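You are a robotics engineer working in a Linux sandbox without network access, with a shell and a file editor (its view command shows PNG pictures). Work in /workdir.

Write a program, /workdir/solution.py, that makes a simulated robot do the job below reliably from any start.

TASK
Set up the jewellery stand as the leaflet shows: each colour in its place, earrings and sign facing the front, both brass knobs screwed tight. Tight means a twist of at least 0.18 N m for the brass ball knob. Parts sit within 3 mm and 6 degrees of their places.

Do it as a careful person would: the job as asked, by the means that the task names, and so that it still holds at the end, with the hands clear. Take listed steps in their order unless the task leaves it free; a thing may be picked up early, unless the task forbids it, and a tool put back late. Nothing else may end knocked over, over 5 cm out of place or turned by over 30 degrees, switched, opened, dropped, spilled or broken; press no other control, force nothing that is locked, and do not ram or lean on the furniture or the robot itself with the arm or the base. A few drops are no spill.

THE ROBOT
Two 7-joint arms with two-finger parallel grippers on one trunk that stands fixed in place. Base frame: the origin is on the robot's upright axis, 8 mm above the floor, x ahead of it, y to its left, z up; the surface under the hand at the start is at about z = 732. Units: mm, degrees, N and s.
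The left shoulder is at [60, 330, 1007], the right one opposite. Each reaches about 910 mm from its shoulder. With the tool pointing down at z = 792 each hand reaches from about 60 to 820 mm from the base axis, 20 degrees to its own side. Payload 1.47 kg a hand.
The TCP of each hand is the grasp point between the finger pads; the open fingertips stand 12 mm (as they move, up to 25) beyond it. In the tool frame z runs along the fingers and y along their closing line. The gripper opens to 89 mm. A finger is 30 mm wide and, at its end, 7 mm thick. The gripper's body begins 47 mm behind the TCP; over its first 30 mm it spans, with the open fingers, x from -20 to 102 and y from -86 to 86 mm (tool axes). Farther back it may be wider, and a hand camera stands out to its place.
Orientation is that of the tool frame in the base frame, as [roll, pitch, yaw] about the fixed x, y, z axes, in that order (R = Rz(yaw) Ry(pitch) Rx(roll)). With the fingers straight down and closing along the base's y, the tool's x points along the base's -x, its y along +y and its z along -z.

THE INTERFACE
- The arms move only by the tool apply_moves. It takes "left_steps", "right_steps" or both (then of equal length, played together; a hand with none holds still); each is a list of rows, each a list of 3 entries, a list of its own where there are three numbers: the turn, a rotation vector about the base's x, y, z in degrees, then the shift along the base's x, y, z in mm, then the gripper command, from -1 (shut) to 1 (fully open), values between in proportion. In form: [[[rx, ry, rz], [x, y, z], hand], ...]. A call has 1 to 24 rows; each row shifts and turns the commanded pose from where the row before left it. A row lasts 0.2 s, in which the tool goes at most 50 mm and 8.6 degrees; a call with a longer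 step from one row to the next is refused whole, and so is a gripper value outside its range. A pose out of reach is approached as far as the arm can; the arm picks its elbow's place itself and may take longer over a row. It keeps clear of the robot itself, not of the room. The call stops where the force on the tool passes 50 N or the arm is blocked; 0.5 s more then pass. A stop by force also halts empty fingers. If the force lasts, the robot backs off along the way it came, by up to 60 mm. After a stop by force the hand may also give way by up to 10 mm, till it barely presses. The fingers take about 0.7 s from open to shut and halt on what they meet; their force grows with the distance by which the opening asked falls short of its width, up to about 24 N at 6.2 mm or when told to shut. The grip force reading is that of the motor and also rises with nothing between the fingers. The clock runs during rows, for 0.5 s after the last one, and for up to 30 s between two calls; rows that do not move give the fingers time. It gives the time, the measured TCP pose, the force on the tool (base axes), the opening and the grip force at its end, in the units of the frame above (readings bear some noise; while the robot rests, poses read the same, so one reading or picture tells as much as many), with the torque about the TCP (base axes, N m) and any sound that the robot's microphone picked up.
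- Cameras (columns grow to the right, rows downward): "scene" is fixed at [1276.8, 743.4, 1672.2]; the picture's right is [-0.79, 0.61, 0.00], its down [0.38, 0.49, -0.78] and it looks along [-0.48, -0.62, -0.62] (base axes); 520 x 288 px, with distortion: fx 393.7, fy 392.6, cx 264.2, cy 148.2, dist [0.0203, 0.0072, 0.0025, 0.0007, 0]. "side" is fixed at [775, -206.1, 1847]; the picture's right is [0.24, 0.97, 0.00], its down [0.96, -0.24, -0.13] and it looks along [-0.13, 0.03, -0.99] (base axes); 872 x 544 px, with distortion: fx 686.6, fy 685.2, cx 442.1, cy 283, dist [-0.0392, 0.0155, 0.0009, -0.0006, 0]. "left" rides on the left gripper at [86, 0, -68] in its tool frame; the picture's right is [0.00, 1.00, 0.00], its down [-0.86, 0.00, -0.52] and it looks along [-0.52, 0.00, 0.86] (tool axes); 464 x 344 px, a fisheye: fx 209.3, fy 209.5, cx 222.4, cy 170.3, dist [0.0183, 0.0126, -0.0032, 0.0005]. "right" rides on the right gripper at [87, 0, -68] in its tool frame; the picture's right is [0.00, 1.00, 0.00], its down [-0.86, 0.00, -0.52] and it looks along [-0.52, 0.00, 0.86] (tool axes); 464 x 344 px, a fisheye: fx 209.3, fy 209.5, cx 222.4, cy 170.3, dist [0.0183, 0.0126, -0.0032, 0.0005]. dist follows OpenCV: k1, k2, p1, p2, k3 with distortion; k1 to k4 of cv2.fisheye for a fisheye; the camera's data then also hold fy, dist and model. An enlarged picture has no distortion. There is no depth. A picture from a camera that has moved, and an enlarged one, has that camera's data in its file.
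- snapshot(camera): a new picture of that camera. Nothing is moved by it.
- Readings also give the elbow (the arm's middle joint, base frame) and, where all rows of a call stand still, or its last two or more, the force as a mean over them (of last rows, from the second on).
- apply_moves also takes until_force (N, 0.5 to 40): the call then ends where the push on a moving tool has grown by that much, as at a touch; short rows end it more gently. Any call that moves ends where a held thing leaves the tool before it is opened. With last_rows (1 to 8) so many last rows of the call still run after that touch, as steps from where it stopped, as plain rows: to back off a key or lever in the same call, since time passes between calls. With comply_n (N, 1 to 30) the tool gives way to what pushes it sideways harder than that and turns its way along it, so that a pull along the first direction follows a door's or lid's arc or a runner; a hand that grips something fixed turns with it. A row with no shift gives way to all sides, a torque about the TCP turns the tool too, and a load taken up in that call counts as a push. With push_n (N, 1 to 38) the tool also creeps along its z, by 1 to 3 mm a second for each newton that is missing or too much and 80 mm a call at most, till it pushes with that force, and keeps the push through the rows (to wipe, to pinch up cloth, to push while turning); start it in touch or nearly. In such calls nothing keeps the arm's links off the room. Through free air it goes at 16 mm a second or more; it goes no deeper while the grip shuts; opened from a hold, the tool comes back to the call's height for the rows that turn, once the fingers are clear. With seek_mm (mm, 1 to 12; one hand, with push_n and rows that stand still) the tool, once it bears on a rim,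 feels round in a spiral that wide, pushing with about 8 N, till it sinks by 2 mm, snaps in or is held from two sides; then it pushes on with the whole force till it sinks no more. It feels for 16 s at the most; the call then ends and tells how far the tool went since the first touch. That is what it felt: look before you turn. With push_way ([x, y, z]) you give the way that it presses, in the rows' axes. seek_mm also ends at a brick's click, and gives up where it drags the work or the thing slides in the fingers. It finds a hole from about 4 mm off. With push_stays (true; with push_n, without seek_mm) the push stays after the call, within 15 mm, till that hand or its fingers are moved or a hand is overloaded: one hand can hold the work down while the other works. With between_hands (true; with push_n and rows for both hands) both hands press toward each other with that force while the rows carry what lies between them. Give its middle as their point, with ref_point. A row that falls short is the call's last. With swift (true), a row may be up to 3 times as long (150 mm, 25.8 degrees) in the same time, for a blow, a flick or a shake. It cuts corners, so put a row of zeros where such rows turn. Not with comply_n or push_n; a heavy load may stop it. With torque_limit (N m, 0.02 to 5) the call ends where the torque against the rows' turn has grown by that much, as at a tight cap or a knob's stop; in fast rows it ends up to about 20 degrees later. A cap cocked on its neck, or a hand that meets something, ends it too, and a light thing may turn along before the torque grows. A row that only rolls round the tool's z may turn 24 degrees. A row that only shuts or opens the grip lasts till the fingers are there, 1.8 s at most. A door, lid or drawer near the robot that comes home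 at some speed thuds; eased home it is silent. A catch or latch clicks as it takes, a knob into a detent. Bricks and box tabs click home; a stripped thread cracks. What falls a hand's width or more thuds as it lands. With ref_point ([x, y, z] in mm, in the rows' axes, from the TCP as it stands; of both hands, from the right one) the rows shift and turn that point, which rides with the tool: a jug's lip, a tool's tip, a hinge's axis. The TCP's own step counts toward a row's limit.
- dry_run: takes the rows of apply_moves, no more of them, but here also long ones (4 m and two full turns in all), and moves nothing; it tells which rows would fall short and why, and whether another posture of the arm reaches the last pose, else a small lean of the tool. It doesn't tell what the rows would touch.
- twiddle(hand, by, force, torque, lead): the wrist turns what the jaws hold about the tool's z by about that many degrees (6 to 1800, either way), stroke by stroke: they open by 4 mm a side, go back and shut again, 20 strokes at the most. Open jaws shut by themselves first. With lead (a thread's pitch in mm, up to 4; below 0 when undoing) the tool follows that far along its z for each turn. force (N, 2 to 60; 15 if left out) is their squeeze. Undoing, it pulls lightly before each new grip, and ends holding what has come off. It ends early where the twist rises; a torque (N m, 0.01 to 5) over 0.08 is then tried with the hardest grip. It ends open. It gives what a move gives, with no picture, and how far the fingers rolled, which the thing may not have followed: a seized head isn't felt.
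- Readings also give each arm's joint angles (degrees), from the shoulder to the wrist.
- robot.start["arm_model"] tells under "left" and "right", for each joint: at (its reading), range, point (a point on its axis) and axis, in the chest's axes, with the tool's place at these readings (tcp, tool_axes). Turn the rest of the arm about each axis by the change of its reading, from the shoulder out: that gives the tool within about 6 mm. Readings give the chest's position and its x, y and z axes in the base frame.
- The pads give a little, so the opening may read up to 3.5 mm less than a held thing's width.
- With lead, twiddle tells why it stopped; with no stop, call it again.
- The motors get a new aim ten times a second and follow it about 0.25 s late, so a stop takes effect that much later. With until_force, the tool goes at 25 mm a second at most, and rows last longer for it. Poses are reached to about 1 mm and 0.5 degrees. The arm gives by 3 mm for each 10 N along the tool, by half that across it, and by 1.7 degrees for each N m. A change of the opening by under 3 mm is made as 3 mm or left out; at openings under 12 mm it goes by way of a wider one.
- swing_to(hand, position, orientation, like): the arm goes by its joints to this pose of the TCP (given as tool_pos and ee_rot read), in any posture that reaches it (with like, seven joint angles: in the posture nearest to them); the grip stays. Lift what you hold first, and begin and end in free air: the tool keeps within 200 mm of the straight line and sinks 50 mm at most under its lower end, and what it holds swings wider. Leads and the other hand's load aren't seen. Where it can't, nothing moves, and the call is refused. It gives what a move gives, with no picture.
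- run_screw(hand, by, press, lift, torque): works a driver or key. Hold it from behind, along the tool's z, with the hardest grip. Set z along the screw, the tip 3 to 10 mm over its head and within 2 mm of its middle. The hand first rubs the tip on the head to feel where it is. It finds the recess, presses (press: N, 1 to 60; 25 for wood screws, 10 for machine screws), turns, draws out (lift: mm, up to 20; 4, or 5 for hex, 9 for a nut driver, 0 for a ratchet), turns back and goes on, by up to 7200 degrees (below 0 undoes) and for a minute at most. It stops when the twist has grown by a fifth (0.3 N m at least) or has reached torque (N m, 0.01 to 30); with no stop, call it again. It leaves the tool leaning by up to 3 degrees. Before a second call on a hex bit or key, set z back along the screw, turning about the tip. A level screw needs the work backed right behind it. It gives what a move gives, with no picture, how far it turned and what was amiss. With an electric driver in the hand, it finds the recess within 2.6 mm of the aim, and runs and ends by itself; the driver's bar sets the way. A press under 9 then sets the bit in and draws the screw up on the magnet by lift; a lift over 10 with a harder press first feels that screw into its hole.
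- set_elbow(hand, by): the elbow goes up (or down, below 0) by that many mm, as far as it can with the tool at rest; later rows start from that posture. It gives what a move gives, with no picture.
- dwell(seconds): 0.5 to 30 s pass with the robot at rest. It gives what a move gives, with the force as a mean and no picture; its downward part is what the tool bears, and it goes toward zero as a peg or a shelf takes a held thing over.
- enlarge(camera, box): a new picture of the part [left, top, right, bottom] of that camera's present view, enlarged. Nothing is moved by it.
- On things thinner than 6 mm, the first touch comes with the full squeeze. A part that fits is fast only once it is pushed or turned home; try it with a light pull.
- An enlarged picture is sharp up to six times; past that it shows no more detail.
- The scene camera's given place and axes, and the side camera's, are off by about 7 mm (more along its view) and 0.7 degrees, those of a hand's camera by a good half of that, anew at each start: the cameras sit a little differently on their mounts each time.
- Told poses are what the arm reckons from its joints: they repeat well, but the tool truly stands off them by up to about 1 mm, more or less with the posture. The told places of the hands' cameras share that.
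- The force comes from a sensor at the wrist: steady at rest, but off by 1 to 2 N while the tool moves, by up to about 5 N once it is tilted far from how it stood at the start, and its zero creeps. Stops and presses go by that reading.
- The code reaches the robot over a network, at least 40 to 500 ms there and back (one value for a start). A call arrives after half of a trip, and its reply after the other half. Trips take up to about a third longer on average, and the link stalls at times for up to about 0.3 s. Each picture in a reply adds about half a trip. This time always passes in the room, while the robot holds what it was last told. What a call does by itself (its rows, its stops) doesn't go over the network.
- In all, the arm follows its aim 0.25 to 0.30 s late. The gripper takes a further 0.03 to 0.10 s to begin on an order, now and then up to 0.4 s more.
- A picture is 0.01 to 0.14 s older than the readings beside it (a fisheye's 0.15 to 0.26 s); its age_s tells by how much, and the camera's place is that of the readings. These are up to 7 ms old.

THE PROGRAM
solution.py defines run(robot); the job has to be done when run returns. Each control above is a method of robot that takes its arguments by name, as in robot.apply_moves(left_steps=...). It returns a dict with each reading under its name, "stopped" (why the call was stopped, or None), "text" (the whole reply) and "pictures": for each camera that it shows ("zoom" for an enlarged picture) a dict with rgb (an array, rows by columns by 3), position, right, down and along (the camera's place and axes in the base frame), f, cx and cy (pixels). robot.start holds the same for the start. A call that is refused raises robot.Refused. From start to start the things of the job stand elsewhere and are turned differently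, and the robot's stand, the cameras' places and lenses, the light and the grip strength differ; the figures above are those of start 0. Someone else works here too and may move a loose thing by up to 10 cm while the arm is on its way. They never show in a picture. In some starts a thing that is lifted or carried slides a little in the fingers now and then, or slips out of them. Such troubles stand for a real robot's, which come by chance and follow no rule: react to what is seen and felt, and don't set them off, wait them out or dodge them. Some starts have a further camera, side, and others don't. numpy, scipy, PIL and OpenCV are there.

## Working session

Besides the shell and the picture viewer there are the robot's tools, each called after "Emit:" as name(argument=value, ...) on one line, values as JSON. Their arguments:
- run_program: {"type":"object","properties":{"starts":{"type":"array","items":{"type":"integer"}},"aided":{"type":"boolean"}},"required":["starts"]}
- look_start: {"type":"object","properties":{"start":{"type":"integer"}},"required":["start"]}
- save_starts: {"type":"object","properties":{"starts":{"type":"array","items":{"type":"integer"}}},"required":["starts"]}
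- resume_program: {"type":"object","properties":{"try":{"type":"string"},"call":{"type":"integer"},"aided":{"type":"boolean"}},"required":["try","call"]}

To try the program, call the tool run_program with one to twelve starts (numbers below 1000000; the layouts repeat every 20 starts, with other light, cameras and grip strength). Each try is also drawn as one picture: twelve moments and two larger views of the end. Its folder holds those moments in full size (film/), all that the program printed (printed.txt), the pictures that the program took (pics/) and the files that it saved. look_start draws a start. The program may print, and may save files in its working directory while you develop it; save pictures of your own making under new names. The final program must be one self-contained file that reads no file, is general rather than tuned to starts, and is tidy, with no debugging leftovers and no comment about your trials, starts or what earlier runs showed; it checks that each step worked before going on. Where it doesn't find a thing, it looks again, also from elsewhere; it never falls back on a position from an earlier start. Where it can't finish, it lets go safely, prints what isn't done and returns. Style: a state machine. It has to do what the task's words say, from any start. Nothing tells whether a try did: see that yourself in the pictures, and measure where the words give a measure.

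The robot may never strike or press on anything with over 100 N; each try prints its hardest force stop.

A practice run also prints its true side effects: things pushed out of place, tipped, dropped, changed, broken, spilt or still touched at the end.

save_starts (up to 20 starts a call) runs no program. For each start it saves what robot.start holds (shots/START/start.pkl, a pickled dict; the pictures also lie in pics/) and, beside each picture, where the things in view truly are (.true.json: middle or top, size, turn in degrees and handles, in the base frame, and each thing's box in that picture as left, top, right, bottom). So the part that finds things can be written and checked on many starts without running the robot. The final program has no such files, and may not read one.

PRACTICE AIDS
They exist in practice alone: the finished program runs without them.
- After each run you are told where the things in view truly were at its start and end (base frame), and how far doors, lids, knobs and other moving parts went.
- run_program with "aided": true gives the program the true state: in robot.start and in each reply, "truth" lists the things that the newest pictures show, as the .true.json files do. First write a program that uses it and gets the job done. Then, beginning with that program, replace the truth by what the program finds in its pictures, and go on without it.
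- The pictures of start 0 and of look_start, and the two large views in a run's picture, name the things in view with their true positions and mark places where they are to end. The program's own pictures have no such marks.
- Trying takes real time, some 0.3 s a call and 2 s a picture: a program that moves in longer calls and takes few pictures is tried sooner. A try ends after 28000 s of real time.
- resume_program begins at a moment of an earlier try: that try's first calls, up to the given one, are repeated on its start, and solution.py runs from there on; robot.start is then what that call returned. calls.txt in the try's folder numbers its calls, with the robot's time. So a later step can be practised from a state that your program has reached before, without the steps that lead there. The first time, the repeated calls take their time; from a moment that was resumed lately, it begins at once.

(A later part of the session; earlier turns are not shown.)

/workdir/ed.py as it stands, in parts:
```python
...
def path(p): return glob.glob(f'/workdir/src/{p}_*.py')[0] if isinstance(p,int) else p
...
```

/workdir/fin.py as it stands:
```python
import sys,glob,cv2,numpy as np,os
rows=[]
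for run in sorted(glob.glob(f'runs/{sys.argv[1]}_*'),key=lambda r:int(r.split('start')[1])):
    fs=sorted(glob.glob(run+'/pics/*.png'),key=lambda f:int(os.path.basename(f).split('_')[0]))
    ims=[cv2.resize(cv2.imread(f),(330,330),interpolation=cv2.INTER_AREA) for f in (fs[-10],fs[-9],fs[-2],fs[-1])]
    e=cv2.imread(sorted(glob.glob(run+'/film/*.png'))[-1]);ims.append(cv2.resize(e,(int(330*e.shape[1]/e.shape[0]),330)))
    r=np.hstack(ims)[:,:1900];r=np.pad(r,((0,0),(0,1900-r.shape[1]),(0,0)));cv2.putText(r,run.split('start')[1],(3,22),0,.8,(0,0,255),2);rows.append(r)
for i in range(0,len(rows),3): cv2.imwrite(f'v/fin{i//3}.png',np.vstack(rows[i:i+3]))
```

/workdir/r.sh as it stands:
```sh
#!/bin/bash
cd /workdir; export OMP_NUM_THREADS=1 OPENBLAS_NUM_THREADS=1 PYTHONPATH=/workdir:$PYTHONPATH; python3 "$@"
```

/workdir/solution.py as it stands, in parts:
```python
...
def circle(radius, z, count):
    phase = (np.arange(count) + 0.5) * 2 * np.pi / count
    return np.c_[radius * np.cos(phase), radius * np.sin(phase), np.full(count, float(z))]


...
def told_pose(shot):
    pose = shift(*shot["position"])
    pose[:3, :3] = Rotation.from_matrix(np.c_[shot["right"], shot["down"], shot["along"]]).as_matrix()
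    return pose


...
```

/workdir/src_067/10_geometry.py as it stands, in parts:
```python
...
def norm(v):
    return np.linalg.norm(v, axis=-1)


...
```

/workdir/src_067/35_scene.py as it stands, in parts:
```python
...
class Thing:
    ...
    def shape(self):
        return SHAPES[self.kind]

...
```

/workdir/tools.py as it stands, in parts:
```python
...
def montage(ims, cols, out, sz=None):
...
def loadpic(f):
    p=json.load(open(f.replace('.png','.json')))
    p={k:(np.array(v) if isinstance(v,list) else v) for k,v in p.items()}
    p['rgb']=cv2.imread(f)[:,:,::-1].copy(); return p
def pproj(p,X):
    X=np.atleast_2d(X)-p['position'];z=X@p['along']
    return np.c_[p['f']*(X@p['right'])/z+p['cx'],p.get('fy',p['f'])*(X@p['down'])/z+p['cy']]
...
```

View /workdir/v/fin0.png

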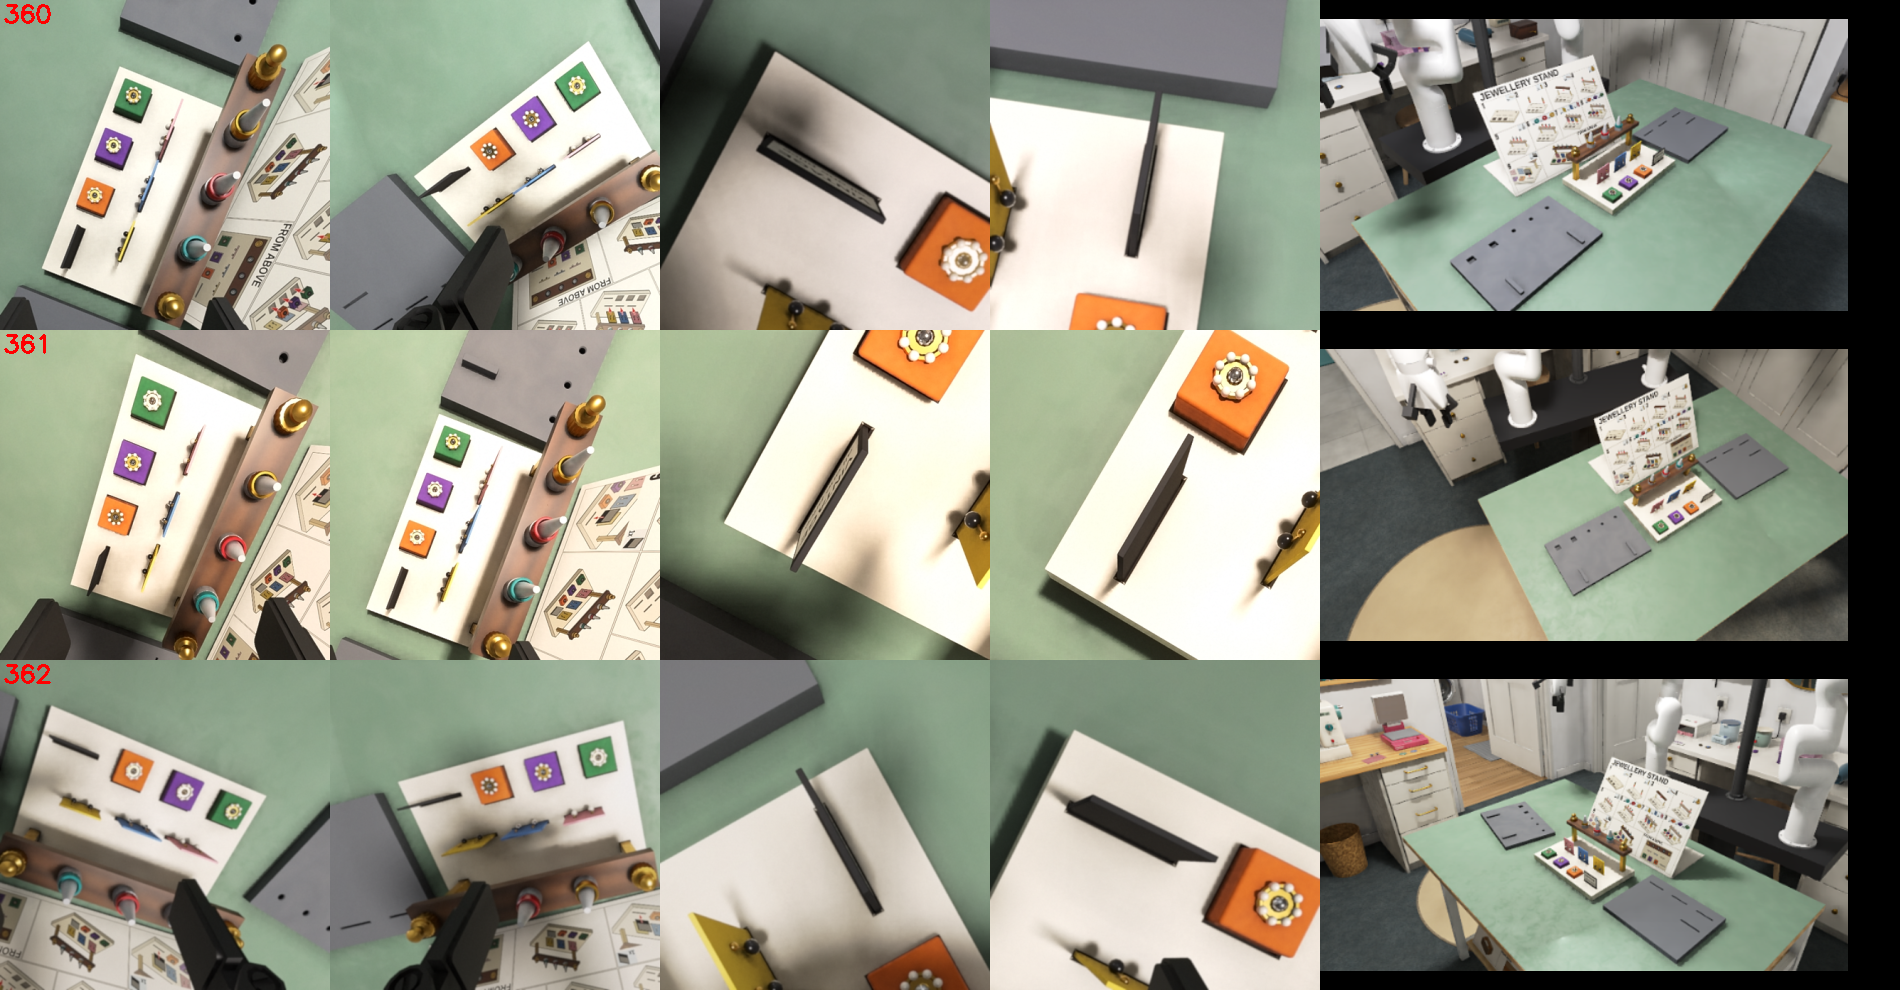

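View /workdir/v/fin1.png

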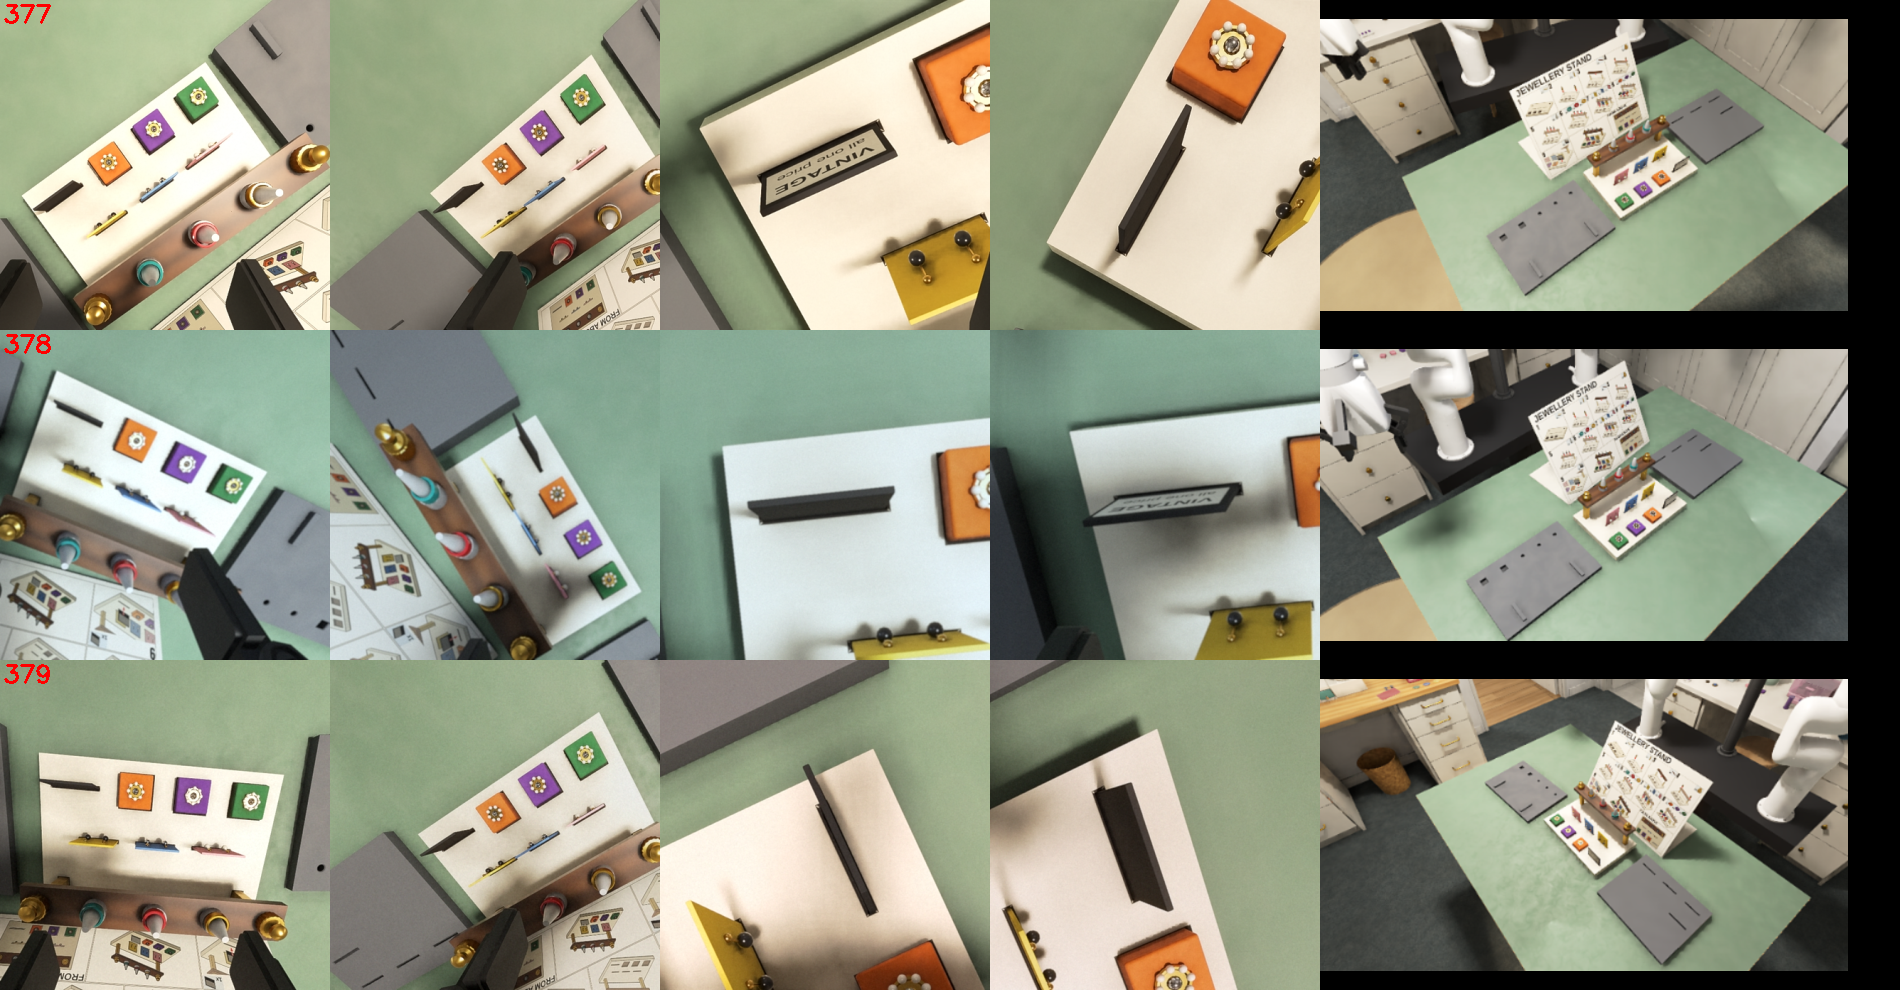

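```bash
cd /workdir && diff solution.py final_067.py && echo same && sed -n 84,122p runs/068_start360/calls.txt | tr '\n' ';' && cat > m88.py <<'E'
from dev import *
P='runs/068_start360/pics/';ims=[]
def rect(c):
    a=np.radians(-2);R=np.array([[np.cos(a),-np.sin(a)],[np.sin(a),np.cos(a)]]);out=[]
    for (x,y,hx,hy) in [(0,0,95,150),(-66,122,8,8),(-66,-122,8,8)]:
        q=np.array([[-1,-1],[1,-1],[1,1],[-1,1],[-1,-1]])*[hx,hy]+[x,y]
        out+=[np.linspace(p,r,80) for p,r in zip(q,q[1:])]
    o=np.vstack(out)@R.T+c;return np.c_[o,np.full(len(o),774)]
for n in (50,52,59,61,68,70,78,86,94,96,102,104,108,116,121):
    p=loadpic(P+'%03d_zoom.png'%n);im=p['rgb'][:,:,::-1].copy()
    for c,col in (([667,-87],(0,0,255)),([637,-80],(255,0,0))):
        Xs=rect(c);ok=(Xs-p['position'])@p['along']>10
        for u,v in pproj(p,Xs[ok]):
            if abs(u)<3000 and abs(v)<3000: cv2.circle(im,(int(u),int(v)),1,col,-1)
    im=cv2.resize(im,(330,330));cv2.putText(im,str(n),(4,20),0,.7,(0,0,255),2);ims.append(im)
montage(ims,5,'v/a.png')
E
./r.sh m88.py
```

```text
same
84 211.3 s apply_moves;85 215.6 s apply_moves;86 215.6 s enlarge;87 218.6 s apply_moves;88 220.1 s apply_moves;89 221.7 s apply_moves;90 223.7 s apply_moves;91 229.7 s apply_moves;92 230.5 s apply_moves;93 230.6 s enlarge;94 230.7 s snapshot;95 237.2 s apply_moves;96 238.0 s apply_moves;97 238.1 s enlarge;98 238.2 s snapshot;99 239.9 s apply_moves;100 241.5 s apply_moves;101 244.9 s apply_moves;102 246.6 s apply_moves;103 248.8 s apply_moves;104 249.7 s apply_moves;105 250.5 s swing_to;106 253.9 s apply_moves;107 255.2 s apply_moves;108 256.0 s swing_to;109 256.9 s apply_moves;110 257.7 s swing_to;111 260.9 s apply_moves;112 262.3 s apply_moves;113 263.4 s dwell;114 263.5 s enlarge;115 265.0 s apply_moves;116 266.1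 s dwell;117 266.1 s enlarge;118 266.3 s snapshot;119 270.2 s apply_moves;120 270.2 s snapshot;121 273.5 s apply_moves;122 277.6 s apply_moves;
```

View /workdir/v/a.png

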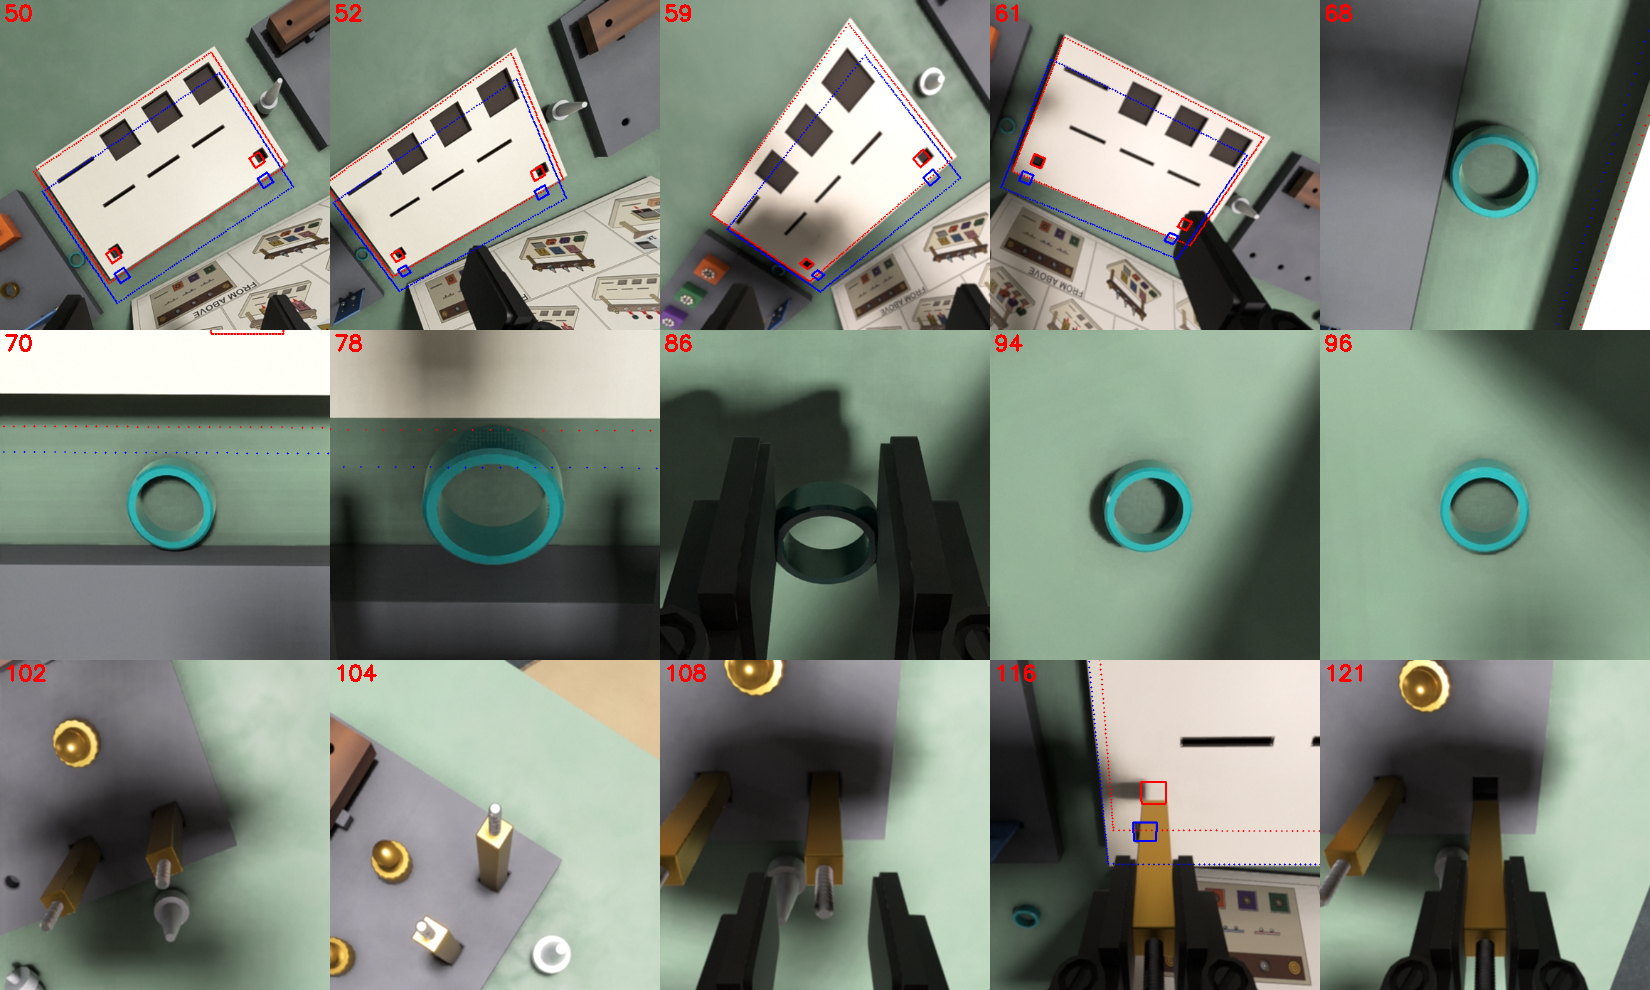

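Emit:
run_program(starts=[363,364,365,387,388,391])

```text
start 363: the program ran to its end; ended at 1831 s after 828 calls; force stops 0; side effects: none; picture: runs/069_start363/film.png
truly, at the start (base frame, mm): cream display plinth middle [702.0, 24.0, 745.0], turned 104.0 degrees; square brass post middle [772.0, -417.0, 792.0], turned 104.0 degrees; square brass post middle [758.0, -359.0, 792.0], turned 104.0 degrees; walnut bridge middle [870.0, -274.0, 763.0], turned 104.0 degrees; grey ring cone middle [660.0, -327.0, 743.0], turned -65.0 degrees; wide gold ring middle [633.0, 319.0, 753.0], turned 102.0 degrees; pink earring card middle [543.0, 438.0, 770.0], turned 102.0 degrees; green brooch pad middle [695.0, 381.0, 761.0], turned 102.0 degrees; grey ring cone middle [725.0, -444.0, 760.0], turned 143.0 degrees; wide red ring middle [636.0, 379.0, 753.0], turned 154.0 degrees; blue earring card middle [580.0, 266.0, 770.0], turned 102.0 degrees; purple brooch pad middle [709.0, 449.0, 761.0], turned -137.0 degrees; grey ring cone middle [717.0, -193.0, 767.0], turned 104.0 degrees; wide teal ring middle [644.0, 268.0, 753.0], turned 102.0 degrees; yellow earring card middle [561.0, 352.0, 770.0], turned 102.0 degrees; orange brooch pad middle [713.0, 298.0, 761.0], turned 102.0 degrees
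truly, at the end (base frame, mm): cream display plinth middle [702.0, 24.0, 745.0], turned 104.0 degrees; square brass post middle [610.0, 127.0, 798.0], turned 101.0 degrees; square brass post middle [667.0, -110.0, 798.0], turned 101.0 degrees; walnut bridge middle [639.0, 9.0, 835.0], turned 104.0 degrees; grey ring cone middle [654.0, -51.0, 859.0], turned 150.0 degrees; wide gold ring middle [654.0, -52.0, 856.0], turned 72.0 degrees; pink earring card middle [720.0, -48.0, 776.0], turned 104.0 degrees; green brooch pad middle [787.0, -69.0, 763.0], turned -167.0 degrees; grey ring cone middle [639.0, 9.0, 859.0], turned 158.0 degrees; wide red ring middle [639.0, 9.0, 856.0], turned 115.0 degrees; blue earring card middle [703.0, 24.0, 776.0], turned 104.0 degrees; purple brooch pad middle [770.0, 0.0, 763.0], turned -166.0 degrees; grey ring cone middle [625.0, 69.0, 859.0], turned 118.0 degrees; wide teal ring middle [625.0, 68.0, 856.0], turned 77.0 degrees; yellow earring card middle [685.0, 97.0, 776.0], turned 104.0 degrees; orange brooch pad middle [754.0, 67.0, 763.0], turned 104.0 degrees
bridge 1: the walnut bridge is taking many moves
knob 2: tightened with 0.27 N m
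knob 1: tightened with 0.30 N m
The stand is set up.

start 364: the program ran to its end; ended at 2154 s after 1022 calls; force stops 0; side effects: none; picture: runs/069_start364/film.png
truly, at the start (base frame, mm): cream display plinth middle [668.0, -72.0, 753.0], turned 96.0 degrees; square brass post middle [657.0, -521.0, 799.0], turned 96.0 degrees; square brass post middle [651.0, -462.0, 799.0], turned 96.0 degrees; walnut bridge middle [773.0, -393.0, 771.0], turned 96.0 degrees; grey ring cone middle [588.0, -390.0, 767.0], turned 3.0 degrees; wide gold ring middle [633.0, 212.0, 761.0], turned 96.0 degrees; pink earring card middle [557.0, 341.0, 778.0], turned 96.0 degrees; green brooch pad middle [702.0, 267.0, 768.0], turned 96.0 degrees; grey ring cone middle [638.0, -347.0, 774.0], turned 96.0 degrees; wide red ring middle [614.0, 275.0, 761.0], turned 171.0 degrees; blue earring card middle [575.0, 165.0, 778.0], turned 96.0 degrees; purple brooch pad middle [700.0, 325.0, 768.0], turned -66.0 degrees; grey ring cone middle [542.0, -276.0, 751.0], turned -95.0 degrees; wide teal ring middle [620.0, 152.0, 761.0], turned -67.0 degrees; yellow earring card middle [566.0, 253.0, 778.0], turned 96.0 degrees; orange brooch pad middle [710.0, 182.0, 768.0], turned 96.0 degrees
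truly, at the end (base frame, mm): cream display plinth middle [668.0, -72.0, 753.0], turned 96.0 degrees; square brass post middle [590.0, 43.0, 805.0], turned 94.0 degrees; square brass post middle [614.0, -199.0, 805.0], turned 94.0 degrees; walnut bridge middle [602.0, -79.0, 843.0], turned 95.0 degrees; grey ring cone middle [596.0, -17.0, 866.0], turned 39.0 degrees; wide gold ring middle [609.0, -140.0, 864.0], turned 68.0 degrees; pink earring card middle [675.0, -146.0, 784.0], turned 96.0 degrees; green brooch pad middle [738.0, -175.0, 770.0], turned -175.0 degrees; grey ring cone middle [602.0, -79.0, 866.0], turned 117.0 degrees; wide red ring middle [602.0, -78.0, 864.0], turned 103.0 degrees; blue earring card middle [669.0, -71.0, 784.0], turned 96.0 degrees; purple brooch pad middle [732.0, -105.0, 770.0], turned -84.0 degrees; grey ring cone middle [608.0, -140.0, 866.0], turned 98.0 degrees; wide teal ring middle [596.0, -17.0, 864.0], turned -87.0 degrees; yellow earring card middle [661.0, 3.0, 784.0], turned 96.0 degrees; orange brooch pad middle [725.0, -36.0, 770.0], turned 95.0 degrees
knob 2: tightened with 0.33 N m
knob 1: the gold knob is no longer where it was
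knob 1: tightened with 0.33 N m
The stand is set up.

start 365: the program ran to its end; ended at 1707 s after 730 calls; force stops 0; side effects: none; picture: runs/069_start365/film.png
truly, at the start (base frame, mm): cream display plinth middle [654.0, -16.0, 755.0], turned 82.0 degrees; square brass post middle [595.0, -472.0, 801.0], turned 90.0 degrees; square brass post middle [595.0, -412.0, 801.0], turned 90.0 degrees; walnut bridge middle [724.0, -357.0, 773.0], turned 90.0 degrees; grey ring cone middle [612.0, -563.0, 753.0], turned 178.0 degrees; wide gold ring middle [671.0, 277.0, 763.0], turned 86.0 degrees; pink earring card middle [619.0, 418.0, 780.0], turned 86.0 degrees; green brooch pad middle [744.0, 339.0, 770.0], turned -176.0 degrees; grey ring cone middle [510.0, -449.0, 753.0], turned -103.0 degrees; wide red ring middle [675.0, 329.0, 763.0], turned 86.0 degrees; blue earring card middle [606.0, 242.0, 780.0], turned 86.0 degrees; purple brooch pad middle [756.0, 404.0, 770.0], turned 86.0 degrees; grey ring cone middle [523.0, -262.0, 769.0], turned 42.0 degrees; wide teal ring middle [667.0, 225.0, 763.0], turned 86.0 degrees; yellow earring card middle [613.0, 330.0, 780.0], turned 86.0 degrees; orange brooch pad middle [742.0, 235.0, 770.0], turned 86.0 degrees
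truly, at the end (base frame, mm): cream display plinth middle [654.0, -15.0, 755.0], turned 82.0 degrees; square brass post middle [605.0, 114.0, 807.0], turned 170.0 degrees; square brass post middle [573.0, -128.0, 807.0], turned 80.0 degrees; walnut bridge middle [589.0, -7.0, 845.0], turned 82.0 degrees; grey ring cone middle [581.0, -68.0, 868.0], turned 78.0 degrees; wide gold ring middle [581.0, -68.0, 866.0], turned 52.0 degrees; pink earring card middle [644.0, -90.0, 786.0], turned 82.0 degrees; green brooch pad middle [699.0, -132.0, 772.0], turned 172.0 degrees; grey ring cone middle [588.0, -7.0, 868.0], turned -12.0 degrees; wide red ring middle [589.0, -7.0, 866.0], turned 46.0 degrees; blue earring card middle [655.0, -16.0, 786.0], turned 82.0 degrees; purple brooch pad middle [709.0, -64.0, 772.0], turned 82.0 degrees; grey ring cone middle [597.0, 55.0, 868.0], turned 73.0 degrees; wide teal ring middle [597.0, 55.0, 866.0], turned 74.0 degrees; yellow earring card middle [664.0, 58.0, 786.0], turned 82.0 degrees; orange brooch pad middle [718.0, 6.0, 772.0], turned 83.0 degrees
knob 2: tightened with 0.35 N m
knob 1: tightened with 0.34 N m
The stand is set up.

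start 387: the program ran to its end; ended at 2270 s after 988 calls; force stops 0; side effects: none; picture: runs/069_start387/film.png
truly, at the start (base frame, mm): cream display plinth middle [687.0, -4.0, 759.0], turned 87.0 degrees; square brass post middle [641.0, -459.0, 806.0], turned 91.0 degrees; square brass post middle [640.0, -399.0, 806.0], turned 91.0 degrees; walnut bridge middle [768.0, -342.0, 777.0], turned 91.0 degrees; grey ring cone middle [639.0, -339.0, 781.0], turned 91.0 degrees; wide gold ring middle [681.0, 284.0, 768.0], turned 91.0 degrees; pink earring card middle [616.0, 419.0, 784.0], turned 91.0 degrees; green brooch pad middle [755.0, 333.0, 775.0], turned 91.0 degrees; grey ring cone middle [589.0, -395.0, 774.0], turned 95.0 degrees; wide red ring middle [680.0, 336.0, 768.0], turned 91.0 degrees; blue earring card middle [619.0, 243.0, 784.0], turned 91.0 degrees; purple brooch pad middle [753.0, 418.0, 775.0], turned 91.0 degrees; grey ring cone middle [685.0, -549.0, 758.0], turned -125.0 degrees; wide teal ring middle [667.0, 231.0, 768.0], turned -17.0 degrees; yellow earring card middle [618.0, 331.0, 784.0], turned 91.0 degrees; orange brooch pad middle [756.0, 248.0, 775.0], turned 91.0 degrees
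truly, at the end (base frame, mm): cream display plinth middle [687.0, -4.0, 759.0], turned 87.0 degrees; square brass post middle [615.0, -123.0, 812.0], turned 86.0 degrees; square brass post middle [627.0, 121.0, 812.0], turned 86.0 degrees; walnut bridge middle [621.0, -1.0, 849.0], turned 88.0 degrees; grey ring cone middle [622.0, 0.0, 873.0], turned 124.0 degrees; wide gold ring middle [619.0, -63.0, 871.0], turned 63.0 degrees; pink earring card middle [684.0, -79.0, 790.0], turned 87.0 degrees; green brooch pad middle [741.0, -117.0, 777.0], turned 87.0 degrees; grey ring cone middle [624.0, 62.0, 873.0], turned 123.0 degrees; wide red ring middle [622.0, 0.0, 871.0], turned 57.0 degrees; blue earring card middle [687.0, -4.0, 790.0], turned 87.0 degrees; purple brooch pad middle [745.0, -47.0, 777.0], turned 87.0 degrees; grey ring cone middle [619.0, -62.0, 873.0], turned -33.0 degrees; wide teal ring middle [625.0, 62.0, 871.0], turned -20.0 degrees; yellow earring card middle [691.0, 70.0, 790.0], turned 87.0 degrees; orange brooch pad middle [748.0, 23.0, 777.0], turned 87.0 degrees
knob 2: the gold knob does not go into its place
knob 2: tightened with 0.32 N m
knob 1: tightened with 0.33 N m
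The stand is set up.

start 388: the program ran to its end; ended at 2079 s after 899 calls; force stops 0; side effects: none; picture: runs/069_start388/film.png
truly, at the start (base frame, mm): cream display plinth middle [723.0, 135.0, 757.0], turned 98.0 degrees; square brass post middle [704.0, -332.0, 804.0], turned 98.0 degrees; square brass post middle [696.0, -272.0, 804.0], turned 98.0 degrees; walnut bridge middle [816.0, -200.0, 775.0], turned 98.0 degrees; grey ring cone middle [760.0, -379.0, 772.0], turned 5.0 degrees; wide gold ring middle [661.0, 385.0, 765.0], turned -139.0 degrees; pink earring card middle [578.0, 537.0, 782.0], turned 98.0 degrees; green brooch pad middle [725.0, 468.0, 773.0], turned 98.0 degrees; grey ring cone middle [654.0, -317.0, 772.0], turned -78.0 degrees; wide red ring middle [669.0, 430.0, 765.0], turned 122.0 degrees; blue earring card middle [601.0, 363.0, 782.0], turned 98.0 degrees; purple brooch pad middle [713.0, 553.0, 773.0], turned 98.0 degrees; grey ring cone middle [633.0, -58.0, 772.0], turned -111.0 degrees; wide teal ring middle [680.0, 317.0, 757.0], turned 40.0 degrees; yellow earring card middle [589.0, 450.0, 782.0], turned 98.0 degrees; orange brooch pad middle [736.0, 384.0, 773.0], turned 98.0 degrees
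truly, at the end (base frame, mm): cream display plinth middle [723.0, 135.0, 757.0], turned 98.0 degrees; square brass post middle [641.0, 247.0, 810.0], turned 96.0 degrees; square brass post middle [674.0, 5.0, 810.0], turned 95.0 degrees; walnut bridge middle [658.0, 126.0, 847.0], turned 98.0 degrees; grey ring cone middle [658.0, 126.0, 871.0], turned 113.0 degrees; wide gold ring middle [666.0, 64.0, 868.0], turned 156.0 degrees; pink earring card middle [733.0, 61.0, 788.0], turned 98.0 degrees; green brooch pad middle [797.0, 34.0, 775.0], turned 8.0 degrees; grey ring cone middle [650.0, 188.0, 871.0], turned -57.0 degrees; wide red ring middle [658.0, 126.0, 868.0], turned 92.0 degrees; blue earring card middle [724.0, 135.0, 788.0], turned 98.0 degrees; purple brooch pad middle [788.0, 103.0, 775.0], turned 98.0 degrees; grey ring cone middle [666.0, 64.0, 871.0], turned -51.0 degrees; wide teal ring middle [650.0, 188.0, 868.0], turned 65.0 degrees; yellow earring card middle [713.0, 209.0, 788.0], turned 98.0 degrees; orange brooch pad middle [779.0, 173.0, 775.0], turned 98.0 degrees
knob 2: the gold knob is no longer where it was
knob 2: tightened with 0.37 N m
knob 1: tightened with 0.32 N m
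The stand is set up.

start 391: the program ran to its end; ended at 2401 s after 1015 calls; force stops 0; side effects: none; picture: runs/069_start391/film.png
truly, at the start (base frame, mm): cream display plinth middle [641.0, -117.0, 755.0], turned -106.0 degrees; square brass post middle [488.0, -549.0, 802.0], turned 67.0 degrees; square brass post middle [512.0, -494.0, 802.0], turned 67.0 degrees; walnut bridge middle [652.0, -495.0, 773.0], turned 67.0 degrees; grey ring cone middle [431.0, -443.0, 754.0], turned 55.0 degrees; wide gold ring middle [740.0, 142.0, 764.0], turned 75.0 degrees; pink earring card middle [714.0, 290.0, 780.0], turned 75.0 degrees; green brooch pad middle [819.0, 186.0, 771.0], turned 48.0 degrees; grey ring cone middle [414.0, -500.0, 754.0], turned 9.0 degrees; wide red ring middle [754.0, 193.0, 764.0], turned 75.0 degrees; blue earring card middle [669.0, 120.0, 780.0], turned 75.0 degrees; purple brooch pad middle [846.0, 252.0, 771.0], turned 75.0 degrees; grey ring cone middle [515.0, -282.0, 754.0], turned -133.0 degrees; wide teal ring middle [727.0, 92.0, 764.0], turned 75.0 degrees; yellow earring card middle [692.0, 205.0, 780.0], turned 75.0 degrees; orange brooch pad middle [802.0, 88.0, 771.0], turned 75.0 degrees
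truly, at the end (base frame, mm): cream display plinth middle [641.0, -117.0, 755.0], turned -106.0 degrees; square brass post middle [739.0, -18.0, 808.0], turned 162.0 degrees; square brass post middle [670.0, -252.0, 808.0], turned 71.0 degrees; walnut bridge middle [704.0, -136.0, 845.0], turned 74.0 degrees; grey ring cone middle [722.0, -76.0, 869.0], turned 140.0 degrees; wide gold ring middle [723.0, -76.0, 867.0], turned 29.0 degrees; pink earring card middle [662.0, -44.0, 786.0], turned -106.0 degrees; green brooch pad middle [615.0, 5.0, 773.0], turned -16.0 degrees; grey ring cone middle [688.0, -196.0, 869.0], turned -129.0 degrees; wide red ring middle [705.0, -136.0, 867.0], turned 95.0 degrees; blue earring card middle [642.0, -116.0, 786.0], turned -106.0 degrees; purple brooch pad middle [595.0, -62.0, 773.0], turned -16.0 degrees; grey ring cone middle [705.0, -136.0, 869.0], turned -41.0 degrees; wide teal ring middle [689.0, -196.0, 867.0], turned 21.0 degrees; yellow earring card middle [620.0, -188.0, 786.0], turned -106.0 degrees; orange brooch pad middle [575.0, -129.0, 773.0], turned 74.0 degrees
knob 1: tightened with 0.26 N m
knob 2: tightened with 0.27 N m
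cone 1: the grey cone is taking many moves
The stand is set up.
```

```bash
cd /workdir && python3 fin.py 069; cat <<'E' | python3 chk.py
363 702 24 104 610 127 667 -110 639 9 654 -51 654 -52 720 -48 787 -69 639 9 639 9 703 24 770 0 625 69 625 68 685 97 754 67
364 668 -72 96 590 43 614 -199 602 -79 596 -17 609 -140 675 -146 738 -175 602 -79 602 -78 669 -71 732 -105 608 -140 596 -17 661 3 725 -36
365 654 -15 82 605 114 573 -128 589 -7 581 -68 581 -68 644 -90 699 -132 588 -7 589 -7 655 -16 709 -64 597 55 597 55 664 58 718 6
387 687 -4 87 615 -123 627 121 621 -1 622 0 619 -63 684 -79 741 -117 624 62 622 0 687 -4 745 -47 619 -62 625 62 691 70 748 23
388 723 135 98 641 247 674 5 658 126 658 126 666 64 733 61 797 34 650 188 658 126 724 135 788 103 666 64 650 188 713 209 779 173
391 641 -117 -106 739 -18 670 -252 704 -136 722 -76 723 -76 662 -44 615 5 688 -196 705 -136 642 -116 595 -62 705 -136 689 -196 620 -188 575 -129
E
```

```text
363 {'post': 1.7, 'bridge': 1.4, 'cone': 2.2, 'card': 1.2, 'pad': 1.2, 'ring': 2.0} ring-cone 1.0 bridge [1.2 0.7]
364 {'post': 1.7, 'bridge': 0.4, 'cone': 1.0, 'card': 1.4, 'pad': 1.2, 'ring': 1.0} ring-cone 1.0 bridge [-0.4 -0.1]
365 {'post': 1.9, 'bridge': 1.2, 'cone': 1.3, 'card': 1.4, 'pad': 1.6, 'ring': 1.3} ring-cone 1.0 bridge [ 0.5 -1.1]
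387 {'post': 0.7, 'bridge': 0.5, 'cone': 1.2, 'card': 0.9, 'pad': 0.5, 'ring': 1.3} ring-cone 1.0 bridge [-0.1 -0.5]
388 {'post': 0.6, 'bridge': 0.4, 'cone': 1.3, 'card': 1.0, 'pad': 0.8, 'ring': 1.3} ring-cone 0.0 bridge [0.4 0.1]
391 {'post': 0.9, 'bridge': 0.9, 'cone': 1.4, 'card': 1.4, 'pad': 1.4, 'ring': 2.0} ring-cone 1.0 bridge [0.2 0.9]
```

View /workdir/v/fin0.png

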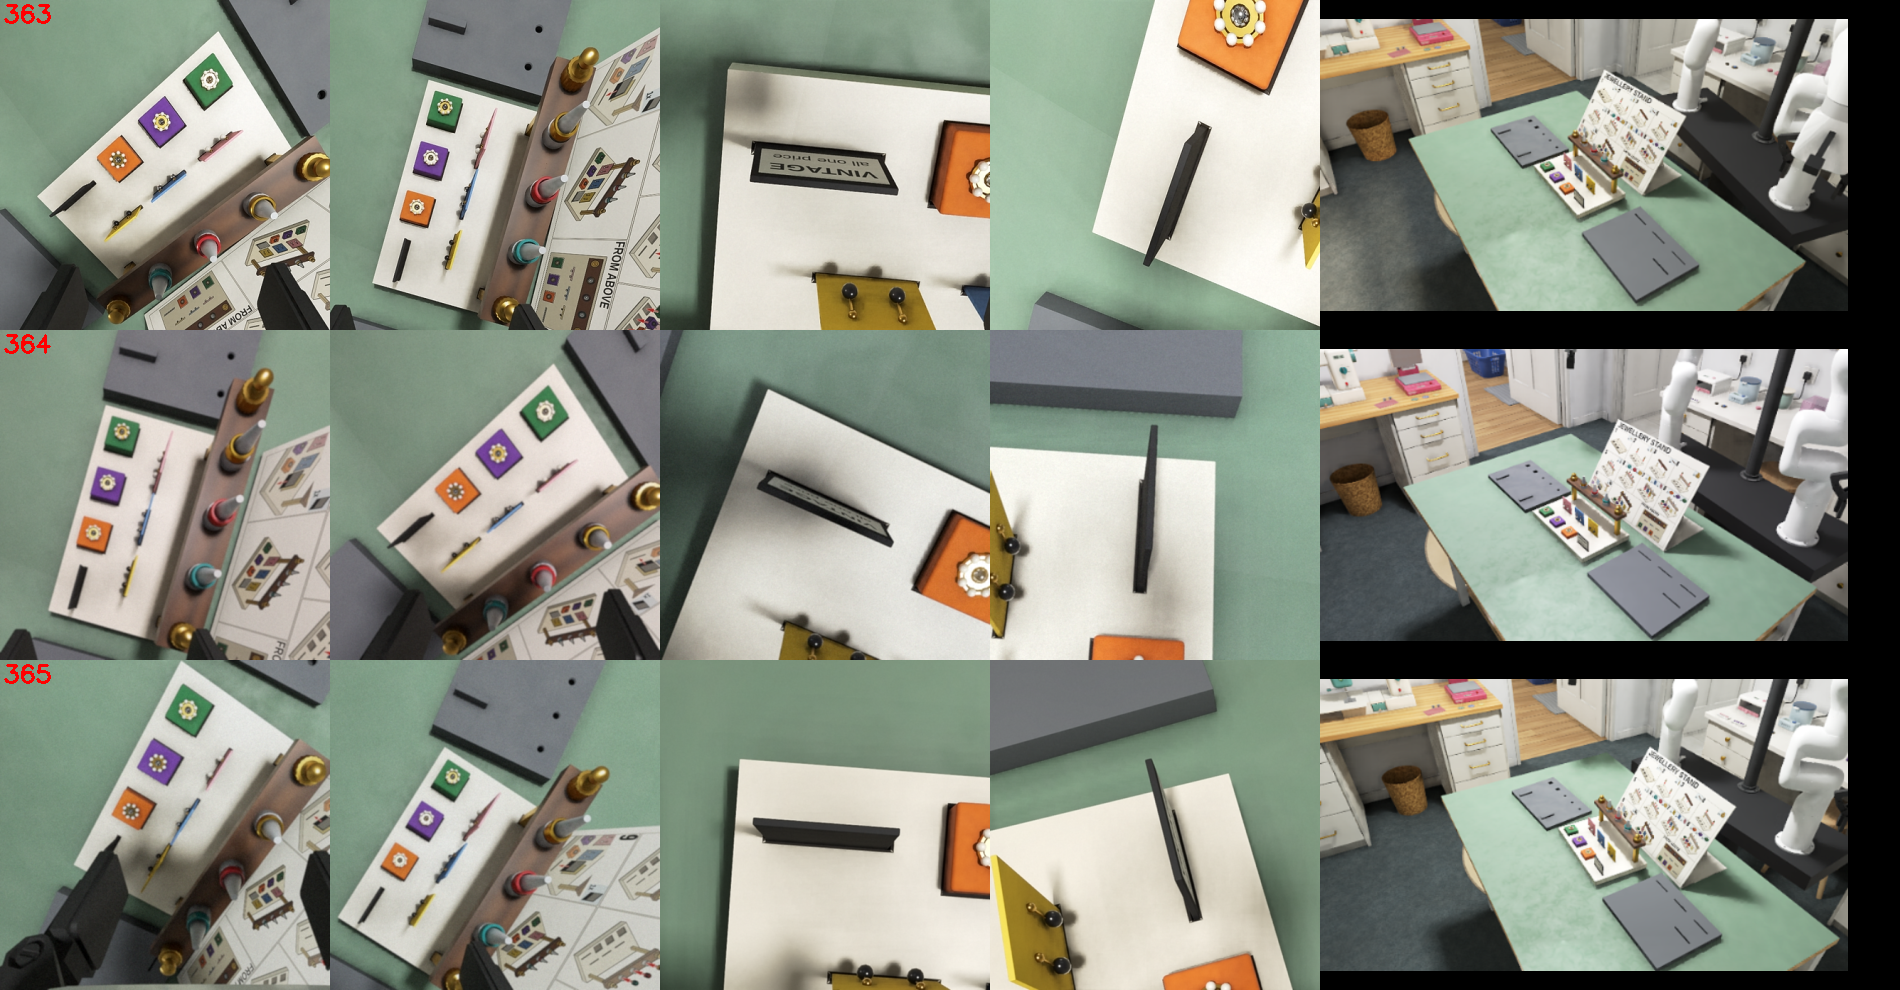

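View /workdir/v/fin1.png

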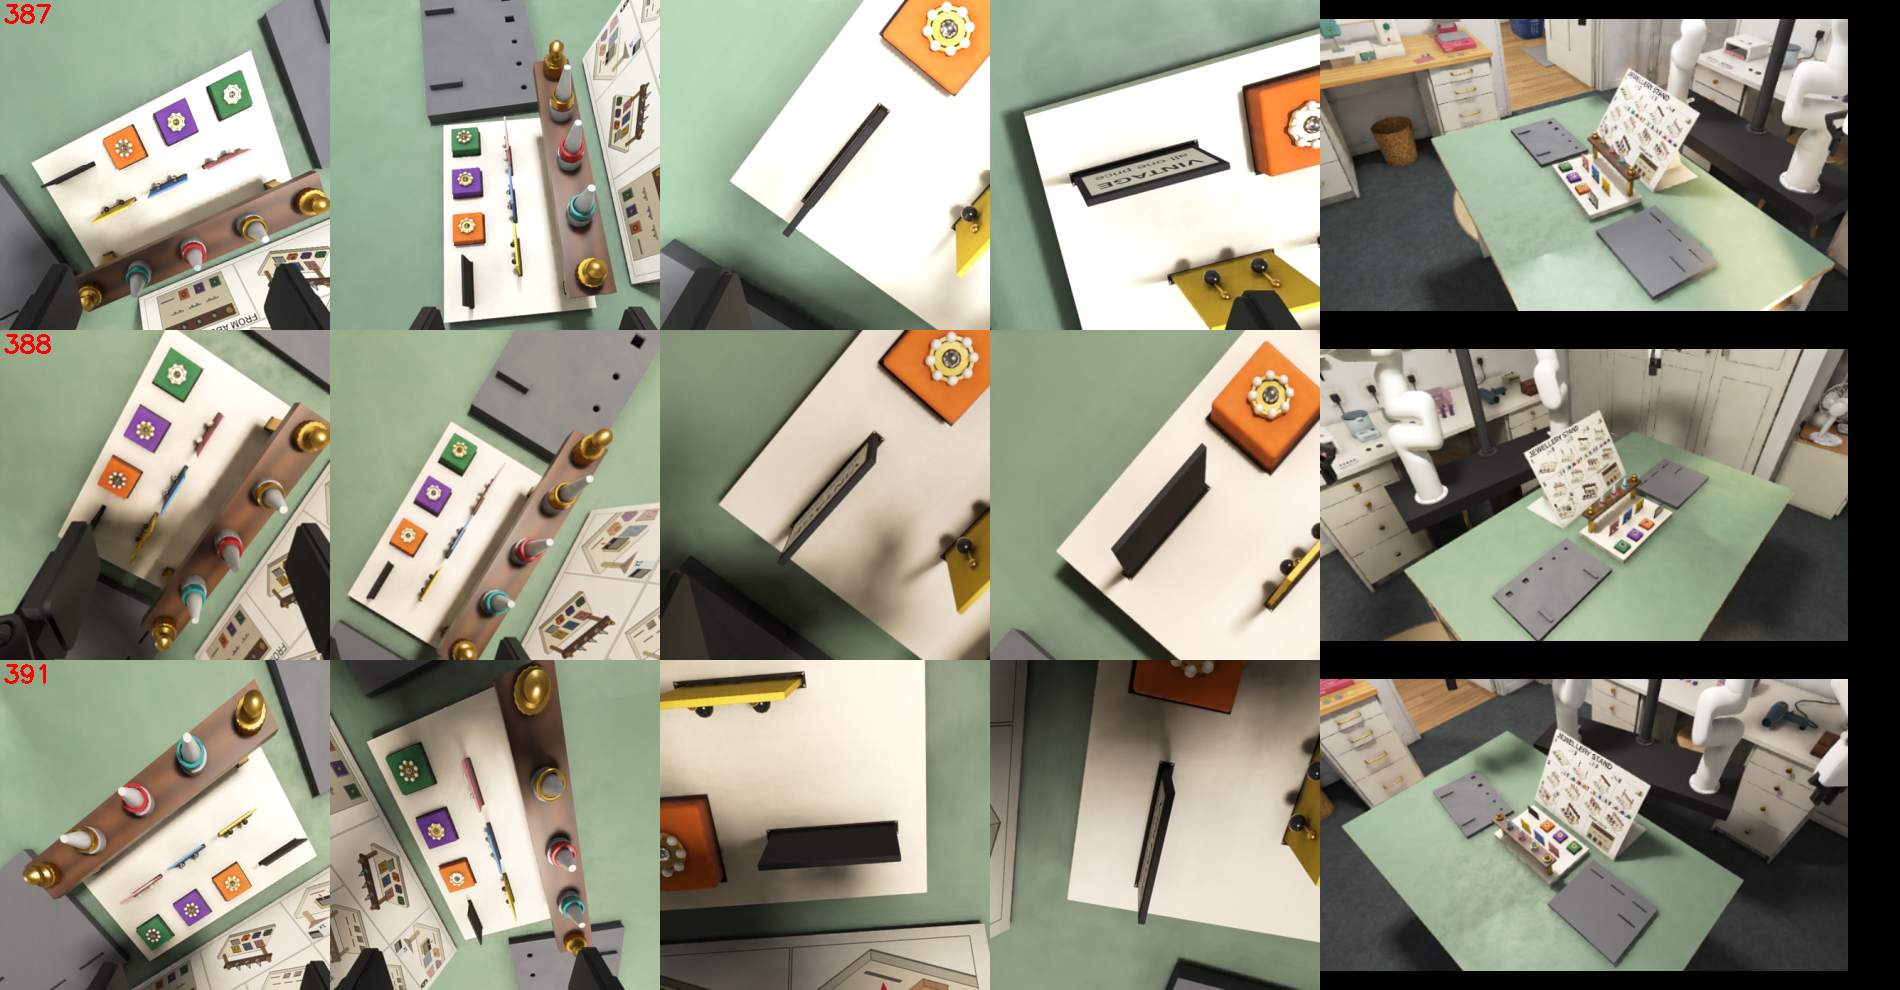

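```bash
cd /workdir && cat > m89.py <<'E'
from dev import *
def files(r): return sorted(glob.glob(f'runs/{r}/pics/*_zoom.png'),key=lambda f:int(os.path.basename(f).split('_')[0]))
ims=[]
def add(f):
    im=cv2.resize(cv2.imread(f),(320,320));cv2.putText(im,f.split('start')[1][:3]+':'+os.path.basename(f).split('_')[0],(4,20),0,.6,(0,0,255),2);ims.append(im)
for f in files('069_start365')[-3:]: add(f)
n=0
for f in files('069_start387'):
    k=int(os.path.basename(f).split('_')[0])
    if k<110: continue
    p=loadpic(f);t=np.array([627,121,868.]);uv=pproj(p,t)[0];s=np.array(p['rgb'].shape[1::-1])
    if np.linalg.norm(t-p['position'])<190 and np.abs(uv/s-.5).max()<.3 and n<15: add(f);n+=1
montage(ims,6,'v/a.png')
E
./r.sh m89.py
```

```text
(no output)
```

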